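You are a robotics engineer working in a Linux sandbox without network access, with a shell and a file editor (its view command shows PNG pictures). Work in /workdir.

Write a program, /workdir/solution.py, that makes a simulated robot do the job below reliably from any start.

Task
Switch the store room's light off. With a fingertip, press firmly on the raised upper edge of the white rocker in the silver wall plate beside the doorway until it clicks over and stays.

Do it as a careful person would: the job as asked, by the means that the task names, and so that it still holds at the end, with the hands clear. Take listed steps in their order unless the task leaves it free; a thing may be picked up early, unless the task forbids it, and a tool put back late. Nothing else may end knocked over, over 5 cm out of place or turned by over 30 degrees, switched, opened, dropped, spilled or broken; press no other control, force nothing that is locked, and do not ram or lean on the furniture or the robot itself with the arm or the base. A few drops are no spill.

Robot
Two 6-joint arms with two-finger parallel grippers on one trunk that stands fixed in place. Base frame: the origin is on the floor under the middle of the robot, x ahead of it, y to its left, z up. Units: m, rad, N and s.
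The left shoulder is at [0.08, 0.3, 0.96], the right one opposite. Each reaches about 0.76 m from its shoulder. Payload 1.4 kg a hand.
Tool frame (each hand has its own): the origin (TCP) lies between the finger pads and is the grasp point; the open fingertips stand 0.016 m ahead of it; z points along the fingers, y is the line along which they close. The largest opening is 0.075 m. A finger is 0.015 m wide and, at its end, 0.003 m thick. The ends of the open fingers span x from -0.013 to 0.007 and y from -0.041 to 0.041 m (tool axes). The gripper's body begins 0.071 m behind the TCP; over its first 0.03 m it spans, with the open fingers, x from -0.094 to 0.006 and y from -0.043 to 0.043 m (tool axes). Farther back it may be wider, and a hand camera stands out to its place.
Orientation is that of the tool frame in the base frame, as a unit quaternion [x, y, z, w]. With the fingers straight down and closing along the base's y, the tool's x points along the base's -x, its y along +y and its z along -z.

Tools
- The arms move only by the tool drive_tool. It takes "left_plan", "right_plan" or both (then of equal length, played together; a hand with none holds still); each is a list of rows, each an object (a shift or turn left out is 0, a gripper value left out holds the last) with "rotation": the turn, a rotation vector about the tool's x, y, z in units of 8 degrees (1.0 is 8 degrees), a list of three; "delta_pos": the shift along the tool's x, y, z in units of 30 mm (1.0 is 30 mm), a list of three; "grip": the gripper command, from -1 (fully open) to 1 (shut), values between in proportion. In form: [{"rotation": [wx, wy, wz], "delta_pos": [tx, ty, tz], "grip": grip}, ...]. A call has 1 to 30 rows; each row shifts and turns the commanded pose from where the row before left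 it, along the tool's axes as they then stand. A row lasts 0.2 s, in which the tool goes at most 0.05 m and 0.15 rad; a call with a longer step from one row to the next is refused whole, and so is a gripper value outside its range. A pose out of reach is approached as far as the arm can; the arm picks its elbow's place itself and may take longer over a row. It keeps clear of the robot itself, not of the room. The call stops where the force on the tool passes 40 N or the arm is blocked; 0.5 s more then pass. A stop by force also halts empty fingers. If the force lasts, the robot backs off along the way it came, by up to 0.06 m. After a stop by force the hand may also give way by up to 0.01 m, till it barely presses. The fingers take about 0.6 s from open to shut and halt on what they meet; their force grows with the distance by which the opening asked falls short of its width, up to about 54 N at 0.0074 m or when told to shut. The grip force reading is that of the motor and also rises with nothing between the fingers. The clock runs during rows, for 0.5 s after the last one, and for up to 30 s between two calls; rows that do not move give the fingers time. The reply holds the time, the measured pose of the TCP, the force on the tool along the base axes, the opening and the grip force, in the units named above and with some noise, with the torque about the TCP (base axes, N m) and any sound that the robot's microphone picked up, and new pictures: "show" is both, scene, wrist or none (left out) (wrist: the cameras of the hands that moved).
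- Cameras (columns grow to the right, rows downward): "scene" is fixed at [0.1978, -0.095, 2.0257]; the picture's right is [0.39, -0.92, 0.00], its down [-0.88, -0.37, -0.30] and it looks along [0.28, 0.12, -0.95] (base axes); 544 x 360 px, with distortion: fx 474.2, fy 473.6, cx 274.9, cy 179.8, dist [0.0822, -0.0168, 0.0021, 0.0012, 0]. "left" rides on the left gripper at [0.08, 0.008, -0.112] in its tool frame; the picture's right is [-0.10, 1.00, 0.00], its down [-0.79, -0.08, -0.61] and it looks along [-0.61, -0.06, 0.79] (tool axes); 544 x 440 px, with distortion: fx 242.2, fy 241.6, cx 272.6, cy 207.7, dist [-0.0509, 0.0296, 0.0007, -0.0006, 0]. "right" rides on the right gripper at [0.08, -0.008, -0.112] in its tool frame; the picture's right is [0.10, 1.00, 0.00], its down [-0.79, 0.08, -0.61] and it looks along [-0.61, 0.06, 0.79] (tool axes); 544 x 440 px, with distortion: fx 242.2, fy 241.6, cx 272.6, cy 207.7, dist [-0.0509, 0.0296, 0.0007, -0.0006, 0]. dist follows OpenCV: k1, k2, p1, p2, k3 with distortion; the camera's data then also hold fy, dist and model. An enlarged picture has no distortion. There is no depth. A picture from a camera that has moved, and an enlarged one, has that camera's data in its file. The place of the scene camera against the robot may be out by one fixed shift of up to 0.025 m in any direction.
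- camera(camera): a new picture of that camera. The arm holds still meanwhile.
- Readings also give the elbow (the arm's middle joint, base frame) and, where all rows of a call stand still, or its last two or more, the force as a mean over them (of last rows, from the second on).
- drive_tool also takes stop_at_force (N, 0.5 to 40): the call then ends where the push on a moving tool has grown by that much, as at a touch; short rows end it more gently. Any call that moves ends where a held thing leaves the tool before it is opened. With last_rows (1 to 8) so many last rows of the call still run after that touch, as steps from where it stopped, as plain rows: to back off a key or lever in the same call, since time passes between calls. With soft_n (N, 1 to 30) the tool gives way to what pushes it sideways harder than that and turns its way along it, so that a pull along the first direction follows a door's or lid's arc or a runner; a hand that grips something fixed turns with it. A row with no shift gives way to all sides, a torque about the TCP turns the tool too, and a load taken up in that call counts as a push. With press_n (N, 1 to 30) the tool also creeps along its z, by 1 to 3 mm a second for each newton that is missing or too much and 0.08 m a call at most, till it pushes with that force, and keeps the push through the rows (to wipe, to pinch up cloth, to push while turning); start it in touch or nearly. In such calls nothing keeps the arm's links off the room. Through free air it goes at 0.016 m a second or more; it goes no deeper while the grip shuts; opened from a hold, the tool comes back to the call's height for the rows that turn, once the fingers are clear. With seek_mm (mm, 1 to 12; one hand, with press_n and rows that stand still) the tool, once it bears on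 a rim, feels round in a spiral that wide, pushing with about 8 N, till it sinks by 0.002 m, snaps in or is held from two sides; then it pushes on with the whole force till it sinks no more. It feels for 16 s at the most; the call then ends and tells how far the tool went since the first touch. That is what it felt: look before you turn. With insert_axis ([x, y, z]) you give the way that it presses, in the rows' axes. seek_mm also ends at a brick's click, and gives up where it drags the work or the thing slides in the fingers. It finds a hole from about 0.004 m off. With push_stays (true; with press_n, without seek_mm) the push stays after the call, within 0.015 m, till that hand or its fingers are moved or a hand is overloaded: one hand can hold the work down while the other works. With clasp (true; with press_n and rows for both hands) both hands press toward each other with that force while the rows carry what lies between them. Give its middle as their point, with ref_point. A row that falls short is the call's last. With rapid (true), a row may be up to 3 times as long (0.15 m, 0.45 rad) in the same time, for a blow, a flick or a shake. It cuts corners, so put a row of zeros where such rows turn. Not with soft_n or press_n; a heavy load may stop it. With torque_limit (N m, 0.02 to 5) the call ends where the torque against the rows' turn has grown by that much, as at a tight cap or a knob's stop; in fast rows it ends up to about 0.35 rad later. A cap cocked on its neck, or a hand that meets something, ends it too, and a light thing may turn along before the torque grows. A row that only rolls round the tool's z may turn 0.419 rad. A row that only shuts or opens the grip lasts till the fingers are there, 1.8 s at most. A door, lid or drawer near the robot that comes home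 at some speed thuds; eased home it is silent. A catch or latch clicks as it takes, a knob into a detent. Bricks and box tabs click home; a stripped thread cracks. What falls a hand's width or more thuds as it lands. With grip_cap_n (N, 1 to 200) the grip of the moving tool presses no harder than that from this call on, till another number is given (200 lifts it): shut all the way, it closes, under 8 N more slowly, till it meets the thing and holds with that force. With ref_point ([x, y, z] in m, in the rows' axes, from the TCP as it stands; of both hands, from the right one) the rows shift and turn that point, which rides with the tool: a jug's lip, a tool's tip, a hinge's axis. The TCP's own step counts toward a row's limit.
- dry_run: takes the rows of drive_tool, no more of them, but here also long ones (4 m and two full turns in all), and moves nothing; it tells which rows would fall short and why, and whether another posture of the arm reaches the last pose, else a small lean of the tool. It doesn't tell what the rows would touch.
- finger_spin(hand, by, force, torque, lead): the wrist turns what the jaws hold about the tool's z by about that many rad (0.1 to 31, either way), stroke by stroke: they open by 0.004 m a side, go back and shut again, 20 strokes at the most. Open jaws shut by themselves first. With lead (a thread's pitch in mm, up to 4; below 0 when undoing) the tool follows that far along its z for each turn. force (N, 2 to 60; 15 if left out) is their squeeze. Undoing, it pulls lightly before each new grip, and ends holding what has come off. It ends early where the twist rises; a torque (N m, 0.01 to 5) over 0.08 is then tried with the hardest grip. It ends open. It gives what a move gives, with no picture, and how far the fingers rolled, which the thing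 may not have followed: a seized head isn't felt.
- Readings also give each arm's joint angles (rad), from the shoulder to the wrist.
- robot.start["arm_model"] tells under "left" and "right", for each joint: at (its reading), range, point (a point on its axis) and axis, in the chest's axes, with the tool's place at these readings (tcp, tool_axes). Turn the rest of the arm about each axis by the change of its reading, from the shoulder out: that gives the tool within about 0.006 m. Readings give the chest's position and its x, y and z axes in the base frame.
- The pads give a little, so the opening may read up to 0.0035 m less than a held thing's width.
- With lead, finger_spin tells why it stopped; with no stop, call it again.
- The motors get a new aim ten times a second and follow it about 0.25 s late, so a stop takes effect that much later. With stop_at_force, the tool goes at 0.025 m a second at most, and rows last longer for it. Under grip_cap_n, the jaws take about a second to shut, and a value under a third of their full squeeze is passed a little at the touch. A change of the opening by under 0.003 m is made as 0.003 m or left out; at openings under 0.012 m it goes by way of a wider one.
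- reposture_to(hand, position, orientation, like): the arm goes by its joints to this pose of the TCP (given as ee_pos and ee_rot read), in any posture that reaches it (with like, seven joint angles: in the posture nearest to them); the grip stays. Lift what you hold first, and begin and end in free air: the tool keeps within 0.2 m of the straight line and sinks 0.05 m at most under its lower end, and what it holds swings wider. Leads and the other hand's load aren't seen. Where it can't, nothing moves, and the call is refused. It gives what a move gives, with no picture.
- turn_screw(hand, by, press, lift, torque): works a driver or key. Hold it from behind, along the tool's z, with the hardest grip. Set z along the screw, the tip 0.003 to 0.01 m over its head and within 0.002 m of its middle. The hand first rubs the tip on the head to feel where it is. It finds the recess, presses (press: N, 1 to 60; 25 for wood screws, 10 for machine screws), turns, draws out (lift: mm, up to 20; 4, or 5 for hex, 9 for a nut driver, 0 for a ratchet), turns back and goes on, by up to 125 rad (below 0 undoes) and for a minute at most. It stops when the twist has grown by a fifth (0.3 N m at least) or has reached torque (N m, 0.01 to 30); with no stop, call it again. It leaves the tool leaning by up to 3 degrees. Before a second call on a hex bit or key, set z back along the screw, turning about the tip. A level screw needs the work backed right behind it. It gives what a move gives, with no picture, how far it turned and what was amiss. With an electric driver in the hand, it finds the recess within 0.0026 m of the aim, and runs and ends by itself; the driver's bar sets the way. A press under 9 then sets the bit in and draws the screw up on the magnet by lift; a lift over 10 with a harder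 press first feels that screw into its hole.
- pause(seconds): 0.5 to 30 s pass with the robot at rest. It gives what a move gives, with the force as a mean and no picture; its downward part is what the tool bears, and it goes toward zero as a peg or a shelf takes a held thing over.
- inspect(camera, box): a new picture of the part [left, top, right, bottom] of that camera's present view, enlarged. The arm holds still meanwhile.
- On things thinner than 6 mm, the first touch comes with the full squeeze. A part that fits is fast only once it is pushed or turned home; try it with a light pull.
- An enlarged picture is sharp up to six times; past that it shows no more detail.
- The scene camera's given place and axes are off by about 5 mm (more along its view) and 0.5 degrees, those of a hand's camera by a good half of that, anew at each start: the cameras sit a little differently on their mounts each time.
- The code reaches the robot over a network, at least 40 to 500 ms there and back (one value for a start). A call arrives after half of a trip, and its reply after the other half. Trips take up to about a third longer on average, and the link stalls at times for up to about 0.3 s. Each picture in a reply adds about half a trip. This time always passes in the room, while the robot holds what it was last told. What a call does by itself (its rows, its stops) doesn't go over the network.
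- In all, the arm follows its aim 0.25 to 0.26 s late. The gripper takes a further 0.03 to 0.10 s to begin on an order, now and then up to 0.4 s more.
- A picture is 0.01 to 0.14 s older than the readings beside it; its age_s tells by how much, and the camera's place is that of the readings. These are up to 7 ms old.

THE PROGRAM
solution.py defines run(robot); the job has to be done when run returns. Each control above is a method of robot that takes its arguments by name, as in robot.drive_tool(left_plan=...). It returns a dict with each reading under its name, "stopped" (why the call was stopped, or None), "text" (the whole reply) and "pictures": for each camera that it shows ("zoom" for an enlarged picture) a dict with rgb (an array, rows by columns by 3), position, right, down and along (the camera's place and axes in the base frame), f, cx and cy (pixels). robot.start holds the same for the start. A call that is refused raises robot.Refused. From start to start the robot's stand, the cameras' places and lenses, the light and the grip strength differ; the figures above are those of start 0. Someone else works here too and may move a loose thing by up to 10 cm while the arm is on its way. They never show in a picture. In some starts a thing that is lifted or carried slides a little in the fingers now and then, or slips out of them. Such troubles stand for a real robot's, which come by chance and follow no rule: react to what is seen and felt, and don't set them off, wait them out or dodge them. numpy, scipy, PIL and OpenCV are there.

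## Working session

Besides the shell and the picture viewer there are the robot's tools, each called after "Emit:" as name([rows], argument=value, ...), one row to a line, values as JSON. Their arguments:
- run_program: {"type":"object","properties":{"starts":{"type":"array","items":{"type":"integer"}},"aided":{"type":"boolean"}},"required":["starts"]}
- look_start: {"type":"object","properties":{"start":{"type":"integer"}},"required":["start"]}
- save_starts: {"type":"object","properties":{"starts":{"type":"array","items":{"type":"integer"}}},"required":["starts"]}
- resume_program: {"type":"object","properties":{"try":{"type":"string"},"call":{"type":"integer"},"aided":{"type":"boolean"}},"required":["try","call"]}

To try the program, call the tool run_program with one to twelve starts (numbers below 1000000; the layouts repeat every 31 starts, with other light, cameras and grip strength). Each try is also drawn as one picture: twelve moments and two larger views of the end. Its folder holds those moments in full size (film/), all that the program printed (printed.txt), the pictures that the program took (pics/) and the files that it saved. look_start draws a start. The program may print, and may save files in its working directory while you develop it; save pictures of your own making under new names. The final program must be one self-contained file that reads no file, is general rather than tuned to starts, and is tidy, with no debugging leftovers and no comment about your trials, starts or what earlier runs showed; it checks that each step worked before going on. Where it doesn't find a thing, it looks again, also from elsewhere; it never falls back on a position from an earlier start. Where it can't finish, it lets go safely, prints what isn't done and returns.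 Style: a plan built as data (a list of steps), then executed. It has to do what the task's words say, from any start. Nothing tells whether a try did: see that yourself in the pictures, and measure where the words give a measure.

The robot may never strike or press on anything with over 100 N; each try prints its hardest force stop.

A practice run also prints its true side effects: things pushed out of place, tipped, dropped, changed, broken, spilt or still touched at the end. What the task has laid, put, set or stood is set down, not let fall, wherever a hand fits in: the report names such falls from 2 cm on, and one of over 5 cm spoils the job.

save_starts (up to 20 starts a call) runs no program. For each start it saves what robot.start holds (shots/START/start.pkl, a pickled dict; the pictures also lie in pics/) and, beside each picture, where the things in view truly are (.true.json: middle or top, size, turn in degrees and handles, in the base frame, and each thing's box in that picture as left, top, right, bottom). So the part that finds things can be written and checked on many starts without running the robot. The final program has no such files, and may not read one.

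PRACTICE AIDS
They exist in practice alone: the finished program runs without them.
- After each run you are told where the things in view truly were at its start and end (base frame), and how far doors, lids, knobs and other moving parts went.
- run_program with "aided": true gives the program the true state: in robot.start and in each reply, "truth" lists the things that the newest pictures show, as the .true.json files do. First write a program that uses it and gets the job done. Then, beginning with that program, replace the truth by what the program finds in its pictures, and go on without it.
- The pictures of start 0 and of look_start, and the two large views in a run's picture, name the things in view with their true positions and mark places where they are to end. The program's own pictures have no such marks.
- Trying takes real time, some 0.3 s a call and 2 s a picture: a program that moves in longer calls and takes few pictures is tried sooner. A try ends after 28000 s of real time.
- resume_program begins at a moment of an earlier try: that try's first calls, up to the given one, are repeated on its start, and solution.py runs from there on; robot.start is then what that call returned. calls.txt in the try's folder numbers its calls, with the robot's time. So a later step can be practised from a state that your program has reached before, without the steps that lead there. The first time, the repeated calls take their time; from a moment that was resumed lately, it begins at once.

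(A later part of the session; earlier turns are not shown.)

Emit:
run_program(starts=[49,57,87,97,91,67,86,78,98,63])

```text
start 49: the program ran to its end; ended at 28 s after 16 calls; force stops 0; side effects: none; picture: runs/017_start49/film.png
truly, at the start (base frame, m): second light switch rocker middle [0.586, -0.1, 1.293], turned to 7.0 degrees (shut -7.0, open 7.0)
truly, at the end (base frame, m): second light switch rocker middle [0.586, -0.1, 1.293], turned to -7.0 degrees (shut -7.0, open 7.0)
truly, parts that move: second light switch rocker turns from -7 (shut) to 7 (open) degrees: 7 at the start, -7 to 7 on the way, -7 at the end
The light is off.

start 57: the program ran to its end; ended at 27 s after 16 calls; force stops 0; side effects: none; picture: runs/017_start57/film.png
truly, at the start (base frame, m): second light switch rocker middle [0.636, -0.1, 1.293], turned to 7.0 degrees (shut -7.0, open 7.0); teacup middle [0.43, -0.7, 0.941], turned -180.0 degrees; teacup middle [0.28, -0.7, 0.941], turned -180.0 degrees
truly, at the end (base frame, m): second light switch rocker middle [0.636, -0.1, 1.293], turned to -7.0 degrees (shut -7.0, open 7.0); teacup middle [0.43, -0.7, 0.941], turned -180.0 degrees; teacup middle [0.28, -0.7, 0.941], turned -180.0 degrees
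truly, parts that move: second light switch rocker turns from -7 (shut) to 7 (open) degrees: 7 at the start, -7 to 7 on the way, -7 at the end
The light is off.

start 87: the program ran to its end; ended at 32 s after 16 calls; force stops 0; side effects: none; picture: runs/017_start87/film.png
truly, at the start (base frame, m): second light switch rocker middle [0.636, -0.05, 1.293], turned to 7.0 degrees (shut -7.0, open 7.0); teacup middle [0.43, -0.65, 0.941], turned -180.0 degrees; teacup middle [0.28, -0.65, 0.941], turned -180.0 degrees; teacup middle [0.13, -0.65, 0.941], turned -180.0 degrees
truly, at the end (base frame, m): second light switch rocker middle [0.636, -0.05, 1.293], turned to -7.0 degrees (shut -7.0, open 7.0); teacup middle [0.43, -0.65, 0.941], turned -180.0 degrees; teacup middle [0.28, -0.65, 0.941], turned -180.0 degrees; teacup middle [0.13, -0.65, 0.941], turned -180.0 degrees
truly, parts that move: second light switch rocker turns from -7 (shut) to 7 (open) degrees: 7 at the start, -7 to 7 on the way, -7 at the end
The light is off.

start 97: the program ran to its end; ended at 29 s after 16 calls; force stops 0; side effects: none; picture: runs/017_start97/film.png
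truly, at the start (base frame, m): second light switch rocker middle [0.636, -0.05, 1.293], turned to 7.0 degrees (shut -7.0, open 7.0); teacup middle [0.43, -0.65, 0.941], turned -180.0 degrees; teacup middle [0.28, -0.65, 0.941], turned -180.0 degrees
truly, at the end (base frame, m): second light switch rocker middle [0.636, -0.05, 1.293], turned to -7.0 degrees (shut -7.0, open 7.0); teacup middle [0.43, -0.65, 0.941], turned -180.0 degrees; teacup middle [0.28, -0.65, 0.941], turned -180.0 degrees
truly, parts that move: second light switch rocker turns from -7 (shut) to 7 (open) degrees: 7 at the start, -7 to 7 on the way, -7 at the end
The light is off.

start 91: the program ran to its end; ended at 33 s after 16 calls; force stops 0; side effects: none; picture: runs/017_start91/film.png
truly, at the start (base frame, m): second light switch rocker middle [0.636, -0.1, 1.293], turned to 7.0 degrees (shut -7.0, open 7.0); teacup middle [0.43, -0.7, 0.941], turned -180.0 degrees; teacup middle [0.28, -0.7, 0.941], turned -180.0 degrees
truly, at the end (base frame, m): second light switch rocker middle [0.636, -0.1, 1.293], turned to -7.0 degrees (shut -7.0, open 7.0); teacup middle [0.43, -0.7, 0.941], turned -180.0 degrees; teacup middle [0.28, -0.7, 0.941], turned -180.0 degrees
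truly, parts that move: second light switch rocker turns from -7 (shut) to 7 (open) degrees: 7 at the start, -7 to 7 on the way, -7 at the end
The light is off.

start 67: the program ran to its end; ended at 32 s after 16 calls; force stops 0; side effects: none; picture: runs/017_start67/film.png
truly, at the start (base frame, m): second light switch rocker middle [0.636, -0.1, 1.293], turned to 7.0 degrees (shut -7.0, open 7.0); teacup middle [0.43, -0.7, 0.941], turned -180.0 degrees; teacup middle [0.28, -0.7, 0.941], turned -180.0 degrees
truly, at the end (base frame, m): second light switch rocker middle [0.636, -0.1, 1.293], turned to -7.0 degrees (shut -7.0, open 7.0); teacup middle [0.43, -0.7, 0.941], turned -180.0 degrees; teacup middle [0.28, -0.7, 0.941], turned -180.0 degrees
truly, parts that move: second light switch rocker turns from -7 (shut) to 7 (open) degrees: 7 at the start, -7 to 7 on the way, -7 at the end
The light is off.

start 86: the program ran to its end; ended at 31 s after 16 calls; force stops 0; side effects: none; picture: runs/017_start86/film.png
truly, at the start (base frame, m): second light switch rocker middle [0.586, -0.1, 1.293], turned to 7.0 degrees (shut -7.0, open 7.0); teacup middle [0.38, -0.7, 0.941], turned -180.0 degrees; teacup middle [0.23, -0.7, 0.941], turned -180.0 degrees
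truly, at the end (base frame, m): second light switch rocker middle [0.586, -0.1, 1.293], turned to -7.0 degrees (shut -7.0, open 7.0); teacup middle [0.38, -0.7, 0.941], turned -180.0 degrees; teacup middle [0.23, -0.7, 0.941], turned -180.0 degrees
truly, parts that move: second light switch rocker turns from -7 (shut) to 7 (open) degrees: 7 at the start, -7 to 7 on the way, -7 at the end
The light is off.

start 78: the program ran to its end; ended at 28 s after 16 calls; force stops 0; side effects: none; picture: runs/017_start78/film.png
truly, at the start (base frame, m): second light switch rocker middle [0.636, -0.05, 1.293], turned to 7.0 degrees (shut -7.0, open 7.0); teacup middle [0.43, -0.65, 0.941], turned -180.0 degrees; teacup middle [0.28, -0.65, 0.941], turned -180.0 degrees; teacup middle [0.13, -0.65, 0.941], turned -180.0 degrees
truly, at the end (base frame, m): second light switch rocker middle [0.636, -0.05, 1.293], turned to -7.0 degrees (shut -7.0, open 7.0); teacup middle [0.43, -0.65, 0.941], turned -180.0 degrees; teacup middle [0.28, -0.65, 0.941], turned -180.0 degrees; teacup middle [0.13, -0.65, 0.941], turned -180.0 degrees
truly, parts that move: second light switch rocker turns from -7 (shut) to 7 (open) degrees: 7 at the start, -7 to 7 on the way, -7 at the end
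The light is off.

start 98: the program ran to its end; ended at 36 s after 16 calls; force stops 0; side effects: none; picture: runs/017_start98/film.png
truly, at the start (base frame, m): second light switch rocker middle [0.636, -0.1, 1.293], turned to 7.0 degrees (shut -7.0, open 7.0); teacup middle [0.43, -0.7, 0.941], turned -180.0 degrees; teacup middle [0.28, -0.7, 0.941], turned -180.0 degrees
truly, at the end (base frame, m): second light switch rocker middle [0.636, -0.1, 1.293], turned to -7.0 degrees (shut -7.0, open 7.0); teacup middle [0.43, -0.7, 0.941], turned -180.0 degrees; teacup middle [0.28, -0.7, 0.941], turned -180.0 degrees
truly, parts that move: second light switch rocker turns from -7 (shut) to 7 (open) degrees: 7 at the start, -7 to 7 on the way, -7 at the end
The light is off.

start 63: the program ran to its end; ended at 27 s after 16 calls; force stops 0; side effects: none; picture: runs/017_start63/film.png
truly, at the start (base frame, m): second light switch rocker middle [0.636, -0.05, 1.293], turned to 7.0 degrees (shut -7.0, open 7.0)
truly, at the end (base frame, m): second light switch rocker middle [0.636, -0.05, 1.293], turned to -7.0 degrees (shut -7.0, open 7.0)
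truly, parts that move: second light switch rocker turns from -7 (shut) to 7 (open) degrees: 7 at the start, -7 to 7 on the way, -7 at the end
The light is off.
```

Emit:
run_program(starts=[1001,2317,4590,7723,10458,23871,55102,81234,130977,402618,777013,951442])

```text
start 1001: the program ran to its end; ended at 28 s after 16 calls; force stops 0; side effects: none; picture: runs/018_start1001/film.png
truly, at the start (base frame, m): second light switch rocker middle [0.586, -0.1, 1.293], turned to 7.0 degrees (shut -7.0, open 7.0); teacup middle [0.38, -0.7, 0.941], turned -180.0 degrees; teacup middle [0.23, -0.7, 0.941], turned -180.0 degrees
truly, at the end (base frame, m): second light switch rocker middle [0.586, -0.1, 1.293], turned to -7.0 degrees (shut -7.0, open 7.0); teacup middle [0.38, -0.7, 0.941], turned -180.0 degrees; teacup middle [0.23, -0.7, 0.941], turned -180.0 degrees
truly, parts that move: second light switch rocker turns from -7 (shut) to 7 (open) degrees: 7 at the start, -7 to 7 on the way, -7 at the end
The light is off.

start 2317: the program ran to its end; ended at 32 s after 16 calls; force stops 0; side effects: none; picture: runs/018_start2317/film.png
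truly, at the start (base frame, m): second light switch rocker middle [0.636, -0.1, 1.293], turned to 7.0 degrees (shut -7.0, open 7.0); teacup middle [0.43, -0.7, 0.941], turned -180.0 degrees
truly, at the end (base frame, m): second light switch rocker middle [0.636, -0.1, 1.293], turned to -7.0 degrees (shut -7.0, open 7.0); teacup middle [0.43, -0.7, 0.941], turned -180.0 degrees
truly, parts that move: second light switch rocker turns from -7 (shut) to 7 (open) degrees: 7 at the start, -7 to 7 on the way, -7 at the end
The light is off.

start 4590: the program ran to its end; ended at 29 s after 16 calls; force stops 0; side effects: none; picture: runs/018_start4590/film.png
truly, at the start (base frame, m): second light switch rocker middle [0.636, -0.1, 1.293], turned to 7.0 degrees (shut -7.0, open 7.0); teacup middle [0.43, -0.7, 0.941], turned -180.0 degrees; teacup middle [0.28, -0.7, 0.941], turned -180.0 degrees
truly, at the end (base frame, m): second light switch rocker middle [0.636, -0.1, 1.293], turned to -7.0 degrees (shut -7.0, open 7.0); teacup middle [0.43, -0.7, 0.941], turned -180.0 degrees; teacup middle [0.28, -0.7, 0.941], turned -180.0 degrees
truly, parts that move: second light switch rocker turns from -7 (shut) to 7 (open) degrees: 7 at the start, -7 to 7 on the way, -7 at the end
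The light is off.

start 7723: the program ran to its end; ended at 29 s after 16 calls; force stops 0; side effects: none; picture: runs/018_start7723/film.png
truly, at the start (base frame, m): second light switch rocker middle [0.636, -0.05, 1.293], turned to 7.0 degrees (shut -7.0, open 7.0); teacup middle [0.43, -0.65, 0.941], turned -180.0 degrees; teacup middle [0.28, -0.65, 0.941], turned -180.0 degrees; teacup middle [0.13, -0.65, 0.941], turned -180.0 degrees
truly, at the end (base frame, m): second light switch rocker middle [0.636, -0.05, 1.293], turned to -7.0 degrees (shut -7.0, open 7.0); teacup middle [0.43, -0.65, 0.941], turned -180.0 degrees; teacup middle [0.28, -0.65, 0.941], turned -180.0 degrees; teacup middle [0.13, -0.65, 0.941], turned -180.0 degrees
truly, parts that move: second light switch rocker turns from -7 (shut) to 7 (open) degrees: 7 at the start, -7 to 7 on the way, -7 at the end
The light is off.

start 10458: the program ran to its end; ended at 33 s after 16 calls; force stops 0; side effects: none; picture: runs/018_start10458/film.png
truly, at the start (base frame, m): second light switch rocker middle [0.636, -0.1, 1.293], turned to 7.0 degrees (shut -7.0, open 7.0); teacup middle [0.43, -0.7, 0.941], turned -180.0 degrees
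truly, at the end (base frame, m): second light switch rocker middle [0.636, -0.1, 1.293], turned to -7.0 degrees (shut -7.0, open 7.0); teacup middle [0.43, -0.7, 0.941], turned -180.0 degrees
truly, parts that move: second light switch rocker turns from -7 (shut) to 7 (open) degrees: 7 at the start, -7 to 7 on the way, -7 at the end
The light is off.

start 23871: the program ran to its end; ended at 30 s after 16 calls; force stops 0; side effects: none; picture: runs/018_start23871/film.png
truly, at the start (base frame, m): second light switch rocker middle [0.636, -0.05, 1.293], turned to 7.0 degrees (shut -7.0, open 7.0); teacup middle [0.43, -0.65, 0.941], turned -180.0 degrees
truly, at the end (base frame, m): second light switch rocker middle [0.636, -0.05, 1.293], turned to -7.0 degrees (shut -7.0, open 7.0); teacup middle [0.43, -0.65, 0.941], turned -180.0 degrees
truly, parts that move: second light switch rocker turns from -7 (shut) to 7 (open) degrees: 7 at the start, -7 to 7 on the way, -7 at the end
The light is off.

start 55102: the program ran to its end; ended at 30 s after 16 calls; force stops 0; side effects: none; picture: runs/018_start55102/film.png
truly, at the start (base frame, m): second light switch rocker middle [0.586, -0.1, 1.293], turned to 7.0 degrees (shut -7.0, open 7.0)
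truly, at the end (base frame, m): second light switch rocker middle [0.586, -0.1, 1.293], turned to -7.0 degrees (shut -7.0, open 7.0)
truly, parts that move: second light switch rocker turns from -7 (shut) to 7 (open) degrees: 7 at the start, -7 to 7 on the way, -7 at the end
The light is off.

start 81234: the program ran to its end; ended at 34 s after 16 calls; force stops 0; side effects: none; picture: runs/018_start81234/film.png
truly, at the start (base frame, m): second light switch rocker middle [0.636, -0.1, 1.293], turned to 7.0 degrees (shut -7.0, open 7.0); teacup middle [0.43, -0.7, 0.941], turned -180.0 degrees; teacup middle [0.28, -0.7, 0.941], turned -180.0 degrees
truly, at the end (base frame, m): second light switch rocker middle [0.636, -0.1, 1.293], turned to -7.0 degrees (shut -7.0, open 7.0); teacup middle [0.43, -0.7, 0.941], turned -180.0 degrees; teacup middle [0.28, -0.7, 0.941], turned -180.0 degrees
truly, parts that move: second light switch rocker turns from -7 (shut) to 7 (open) degrees: 7 at the start, -7 to 7 on the way, -7 at the end
The light is off.

start 130977: the program ran to its end; ended at 29 s after 16 calls; force stops 0; side effects: none; picture: runs/018_start130977/film.png
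truly, at the start (base frame, m): second light switch rocker middle [0.636, -0.1, 1.293], turned to 7.0 degrees (shut -7.0, open 7.0)
truly, at the end (base frame, m): second light switch rocker middle [0.636, -0.1, 1.293], turned to -7.0 degrees (shut -7.0, open 7.0)
truly, parts that move: second light switch rocker turns from -7 (shut) to 7 (open) degrees: 7 at the start, -7 to 7 on the way, -7 at the end
The light is off.

start 402618: the program ran to its end; ended at 34 s after 16 calls; force stops 0; side effects: none; picture: runs/018_start402618/film.png
truly, at the start (base frame, m): second light switch rocker middle [0.586, -0.1, 1.293], turned to 7.0 degrees (shut -7.0, open 7.0)
truly, at the end (base frame, m): second light switch rocker middle [0.586, -0.1, 1.293], turned to -7.0 degrees (shut -7.0, open 7.0)
truly, parts that move: second light switch rocker turns from -7 (shut) to 7 (open) degrees: 7 at the start, -7 to 7 on the way, -7 at the end
The light is off.

start 777013: the program ran to its end; ended at 32 s after 16 calls; force stops 0; side effects: none; picture: runs/018_start777013/film.png
truly, at the start (base frame, m): second light switch rocker middle [0.636, -0.1, 1.293], turned to 7.0 degrees (shut -7.0, open 7.0); teacup middle [0.43, -0.7, 0.941], turned -180.0 degrees
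truly, at the end (base frame, m): second light switch rocker middle [0.636, -0.1, 1.293], turned to -7.0 degrees (shut -7.0, open 7.0); teacup middle [0.43, -0.7, 0.941], turned -180.0 degrees
truly, parts that move: second light switch rocker turns from -7 (shut) to 7 (open) degrees: 7 at the start, -7 to 7 on the way, -7 at the end
The light is off.

start 951442: the program ran to its end; ended at 29 s after 16 calls; force stops 0; side effects: none; picture: runs/018_start951442/film.png
truly, at the start (base frame, m): second light switch rocker middle [0.586, -0.1, 1.293], turned to 7.0 degrees (shut -7.0, open 7.0)
truly, at the end (base frame, m): second light switch rocker middle [0.586, -0.1, 1.293], turned to -7.0 degrees (shut -7.0, open 7.0)
truly, parts that move: second light switch rocker turns from -7 (shut) to 7 (open) degrees: 7 at the start, -7 to 7 on the way, -7 at the end
The light is off.
```

Emit:
run_program(starts=[311,642,1879,3456,9021,17345,38890,64207,215530,348761,590124,868305])

```text
start 311: the program ran to its end; ended at 32 s after 16 calls; force stops 0; side effects: none; picture: runs/019_start311/film.png
truly, at the start (base frame, m): second light switch rocker middle [0.636, -0.05, 1.293], turned to 7.0 degrees (shut -7.0, open 7.0); teacup middle [0.43, -0.65, 0.941], turned -180.0 degrees
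truly, at the end (base frame, m): second light switch rocker middle [0.636, -0.05, 1.293], turned to -7.0 degrees (shut -7.0, open 7.0); teacup middle [0.43, -0.65, 0.941], turned -180.0 degrees
truly, parts that move: second light switch rocker turns from -7 (shut) to 7 (open) degrees: 7 at the start, -7 to 7 on the way, -7 at the end
The light is off.

start 642: the program ran to its end; ended at 31 s after 16 calls; force stops 0; side effects: none; picture: runs/019_start642/film.png
truly, at the start (base frame, m): second light switch rocker middle [0.636, -0.05, 1.293], turned to 7.0 degrees (shut -7.0, open 7.0); teacup middle [0.43, -0.65, 0.941], turned -180.0 degrees
truly, at the end (base frame, m): second light switch rocker middle [0.636, -0.05, 1.293], turned to -7.0 degrees (shut -7.0, open 7.0); teacup middle [0.43, -0.65, 0.941], turned -180.0 degrees
truly, parts that move: second light switch rocker turns from -7 (shut) to 7 (open) degrees: 7 at the start, -7 to 7 on the way, -7 at the end
The light is off.

start 1879: the program ran to its end; ended at 30 s after 16 calls; force stops 0; side effects: none; picture: runs/019_start1879/film.png
truly, at the start (base frame, m): second light switch rocker middle [0.636, -0.05, 1.293], turned to 7.0 degrees (shut -7.0, open 7.0)
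truly, at the end (base frame, m): second light switch rocker middle [0.636, -0.05, 1.293], turned to -7.0 degrees (shut -7.0, open 7.0)
truly, parts that move: second light switch rocker turns from -7 (shut) to 7 (open) degrees: 7 at the start, -7 to 7 on the way, -7 at the end
The light is off.

start 3456: the program ran to its end; ended at 32 s after 16 calls; force stops 0; side effects: none; picture: runs/019_start3456/film.png
truly, at the start (base frame, m): second light switch rocker middle [0.586, -0.1, 1.293], turned to 7.0 degrees (shut -7.0, open 7.0)
truly, at the end (base frame, m): second light switch rocker middle [0.586, -0.1, 1.293], turned to -7.0 degrees (shut -7.0, open 7.0)
truly, parts that move: second light switch rocker turns from -7 (shut) to 7 (open) degrees: 7 at the start, -7 to 7 on the way, -7 at the end
The light is off.

start 9021: the program ran to its end; ended at 30 s after 16 calls; force stops 0; side effects: none; picture: runs/019_start9021/film.png
truly, at the start (base frame, m): second light switch rocker middle [0.586, -0.1, 1.293], turned to 7.0 degrees (shut -7.0, open 7.0); teacup middle [0.38, -0.7, 0.941], turned -180.0 degrees; teacup middle [0.23, -0.7, 0.941], turned -180.0 degrees
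truly, at the end (base frame, m): second light switch rocker middle [0.586, -0.1, 1.293], turned to -7.0 degrees (shut -7.0, open 7.0); teacup middle [0.38, -0.7, 0.941], turned -180.0 degrees; teacup middle [0.23, -0.7, 0.941], turned -180.0 degrees
truly, parts that move: second light switch rocker turns from -7 (shut) to 7 (open) degrees: 7 at the start, -7 to 7 on the way, -7 at the end
The light is off.

start 17345: the program ran to its end; ended at 29 s after 16 calls; force stops 0; side effects: none; picture: runs/019_start17345/film.png
truly, at the start (base frame, m): second light switch rocker middle [0.636, -0.05, 1.293], turned to 7.0 degrees (shut -7.0, open 7.0); teacup middle [0.43, -0.65, 0.941], turned -180.0 degrees
truly, at the end (base frame, m): second light switch rocker middle [0.636, -0.05, 1.293], turned to -7.0 degrees (shut -7.0, open 7.0); teacup middle [0.43, -0.65, 0.941], turned -180.0 degrees
truly, parts that move: second light switch rocker turns from -7 (shut) to 7 (open) degrees: 7 at the start, -7 to 7 on the way, -7 at the end
The light is off.

start 38890: the program ran to its end; ended at 34 s after 16 calls; force stops 0; side effects: none; picture: runs/019_start38890/film.png
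truly, at the start (base frame, m): second light switch rocker middle [0.636, -0.05, 1.293], turned to 7.0 degrees (shut -7.0, open 7.0)
truly, at the end (base frame, m): second light switch rocker middle [0.636, -0.05, 1.293], turned to -7.0 degrees (shut -7.0, open 7.0)
truly, parts that move: second light switch rocker turns from -7 (shut) to 7 (open) degrees: 7 at the start, -7 to 7 on the way, -7 at the end
The light is off.

start 64207: the program ran to its end; ended at 30 s after 16 calls; force stops 0; side effects: none; picture: runs/019_start64207/film.png
truly, at the start (base frame, m): second light switch rocker middle [0.586, -0.1, 1.293], turned to 7.0 degrees (shut -7.0, open 7.0)
truly, at the end (base frame, m): second light switch rocker middle [0.586, -0.1, 1.293], turned to -7.0 degrees (shut -7.0, open 7.0)
truly, parts that move: second light switch rocker turns from -7 (shut) to 7 (open) degrees: 7 at the start, -7 to 7 on the way, -7 at the end
The light is off.

start 215530: the program ran to its end; ended at 32 s after 16 calls; force stops 0; side effects: none; picture: runs/019_start215530/film.png
truly, at the start (base frame, m): second light switch rocker middle [0.586, -0.1, 1.293], turned to 7.0 degrees (shut -7.0, open 7.0)
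truly, at the end (base frame, m): second light switch rocker middle [0.586, -0.1, 1.293], turned to -7.0 degrees (shut -7.0, open 7.0)
truly, parts that move: second light switch rocker turns from -7 (shut) to 7 (open) degrees: 7 at the start, -7 to 7 on the way, -7 at the end
The light is off.

start 348761: the program ran to its end; ended at 29 s after 16 calls; force stops 0; side effects: none; picture: runs/019_start348761/film.png
truly, at the start (base frame, m): second light switch rocker middle [0.636, -0.1, 1.293], turned to 7.0 degrees (shut -7.0, open 7.0)
truly, at the end (base frame, m): second light switch rocker middle [0.636, -0.1, 1.293], turned to -7.0 degrees (shut -7.0, open 7.0)
truly, parts that move: second light switch rocker turns from -7 (shut) to 7 (open) degrees: 7 at the start, -7 to 7 on the way, -7 at the end
The light is off.

start 590124: the program ran to its end; ended at 33 s after 16 calls; force stops 0; side effects: none; picture: runs/019_start590124/film.png
truly, at the start (base frame, m): second light switch rocker middle [0.636, -0.1, 1.293], turned to 7.0 degrees (shut -7.0, open 7.0)
truly, at the end (base frame, m): second light switch rocker middle [0.636, -0.1, 1.293], turned to -7.0 degrees (shut -7.0, open 7.0)
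truly, parts that move: second light switch rocker turns from -7 (shut) to 7 (open) degrees: 7 at the start, -7 to 7 on the way, -7 at the end
The light is off.

start 868305: the program ran to its end; ended at 32 s after 16 calls; force stops 0; side effects: none; picture: runs/019_start868305/film.png
truly, at the start (base frame, m): second light switch rocker middle [0.636, -0.1, 1.293], turned to 7.0 degrees (shut -7.0, open 7.0)
truly, at the end (base frame, m): second light switch rocker middle [0.636, -0.1, 1.293], turned to -7.0 degrees (shut -7.0, open 7.0)
truly, parts that move: second light switch rocker turns from -7 (shut) to 7 (open) degrees: 7 at the start, -7 to 7 on the way, -7 at the end
The light is off.
```

View /workdir/runs/019_start9021/film.png

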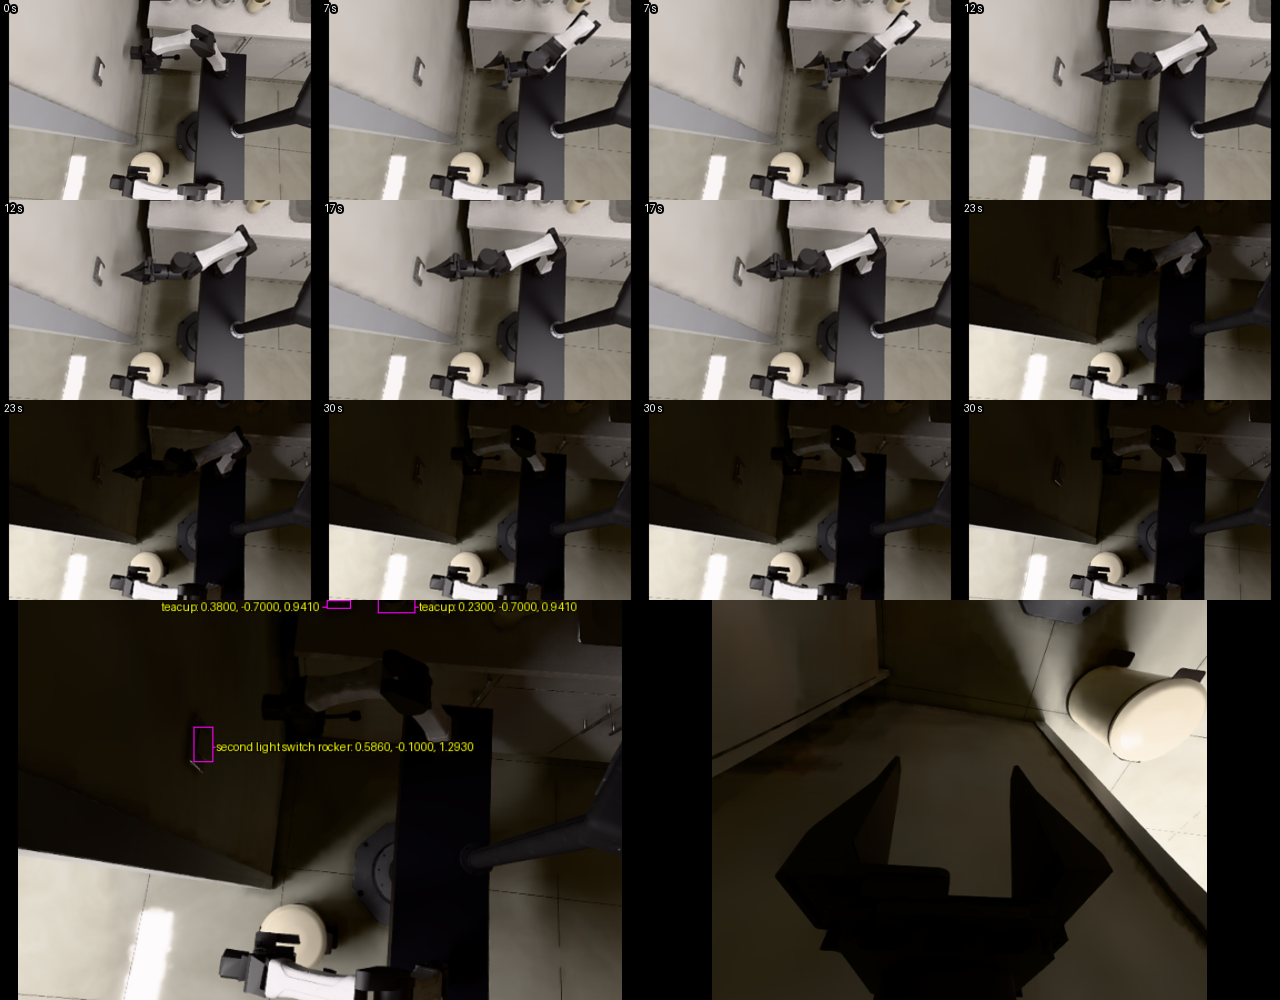

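```bash
cd /workdir && cmp solution.py runs/019_start868305/solution.py && echo same && grep -n "#" solution.py && sed -n 1,50p solution.py && cat runs/01[789]_start*/printed.txt | sort | uniq -c
```

```text
same
17:# The switch in its own frame: origin in the middle of the plate's face, x into the wall, y left, z up.
26:LEAST_SCENE_MATCH = 0.62  # The scene camera's view is more cluttered.
28:# The robot.
35:# The search: the zone in which a switch can be reached, and the shifts of further looks into it.
40:# The press.
53:# ---------------------------------------------------------------- seeing
264:# ---------------------------------------------------------------- moving
323:# ---------------------------------------------------------------- the steps
334:        self.lead = 0.0  # How far the arm's command lies beyond the fingertip while it presses.
"""Switch the store room's light off by pressing the raised upper edge of the wall rocker.

The scene camera finds the switch roughly. The arm's readings are too coarse for the
press itself, so the hand camera, which sees both the fingers and the switch, guides
the rest. The click and the darkened wall tell that the job is done.
"""
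from dataclasses import dataclass
from functools import partial
from itertools import cycle, islice

import cv2
import numpy as np
from scipy.ndimage import map_coordinates
from scipy.optimize import least_squares
from scipy.spatial.transform import Rotation

# The switch in its own frame: origin in the middle of the plate's face, x into the wall, y left, z up.
PLATE_HALF = 0.0414
PLATE_THICK = 0.008
ROCKER_HALF_WIDTH = 0.0217
ROCKER_HALF_HEIGHT = 0.0276
ROCKER_THICK = 0.007
ROCKER_TILT = np.radians(7)
BARE_WALL = np.array([(0.004, side * y, z) for side in (-1, 1) for y in (0.062, 0.08) for z in (-0.04, 0, 0.04)])
LEAST_MATCH = 0.45
LEAST_SCENE_MATCH = 0.62  # The scene camera's view is more cluttered.

# The robot.
SHOULDER = {"left": np.array([0.08, 0.3]), "right": np.array([0.08, -0.3])}
FINGERTIP = np.array([0.005, 0.0, 0.016])
FINGER_END = 0.005
ROW_SHIFT, ROW_TURN = 0.03, np.radians(8)
OPEN, SHUT = -1, 1

# The search: the zone in which a switch can be reached, and the shifts of further looks into it.
ZONE_MIDDLE, ZONE_SPREAD = np.array([0.55, 0.0, 1.25]), 0.35
SWEEP = [(0, -0.08, 0), (0, 0.06, 0), (0, -0.08, -0.15), (0, -0.08, 0.1), (0, -0.22, -0.05)]
LOOK_DISTANCE, LOOK_PITCH = 0.2, -6

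# The press.
PRESS_HEIGHT = 0.019
PRESS_PITCHES = (18, 24, 30)
PRESS_DEPTHS = (0.008, 0.012, 0.016, 0.020)
PRESS_FORCE = 15
DARK_SHARE = 0.5
ATTEMPTS = 3


class NotDone(Exception):
    """A step did not work."""
     34 The light is off.
```

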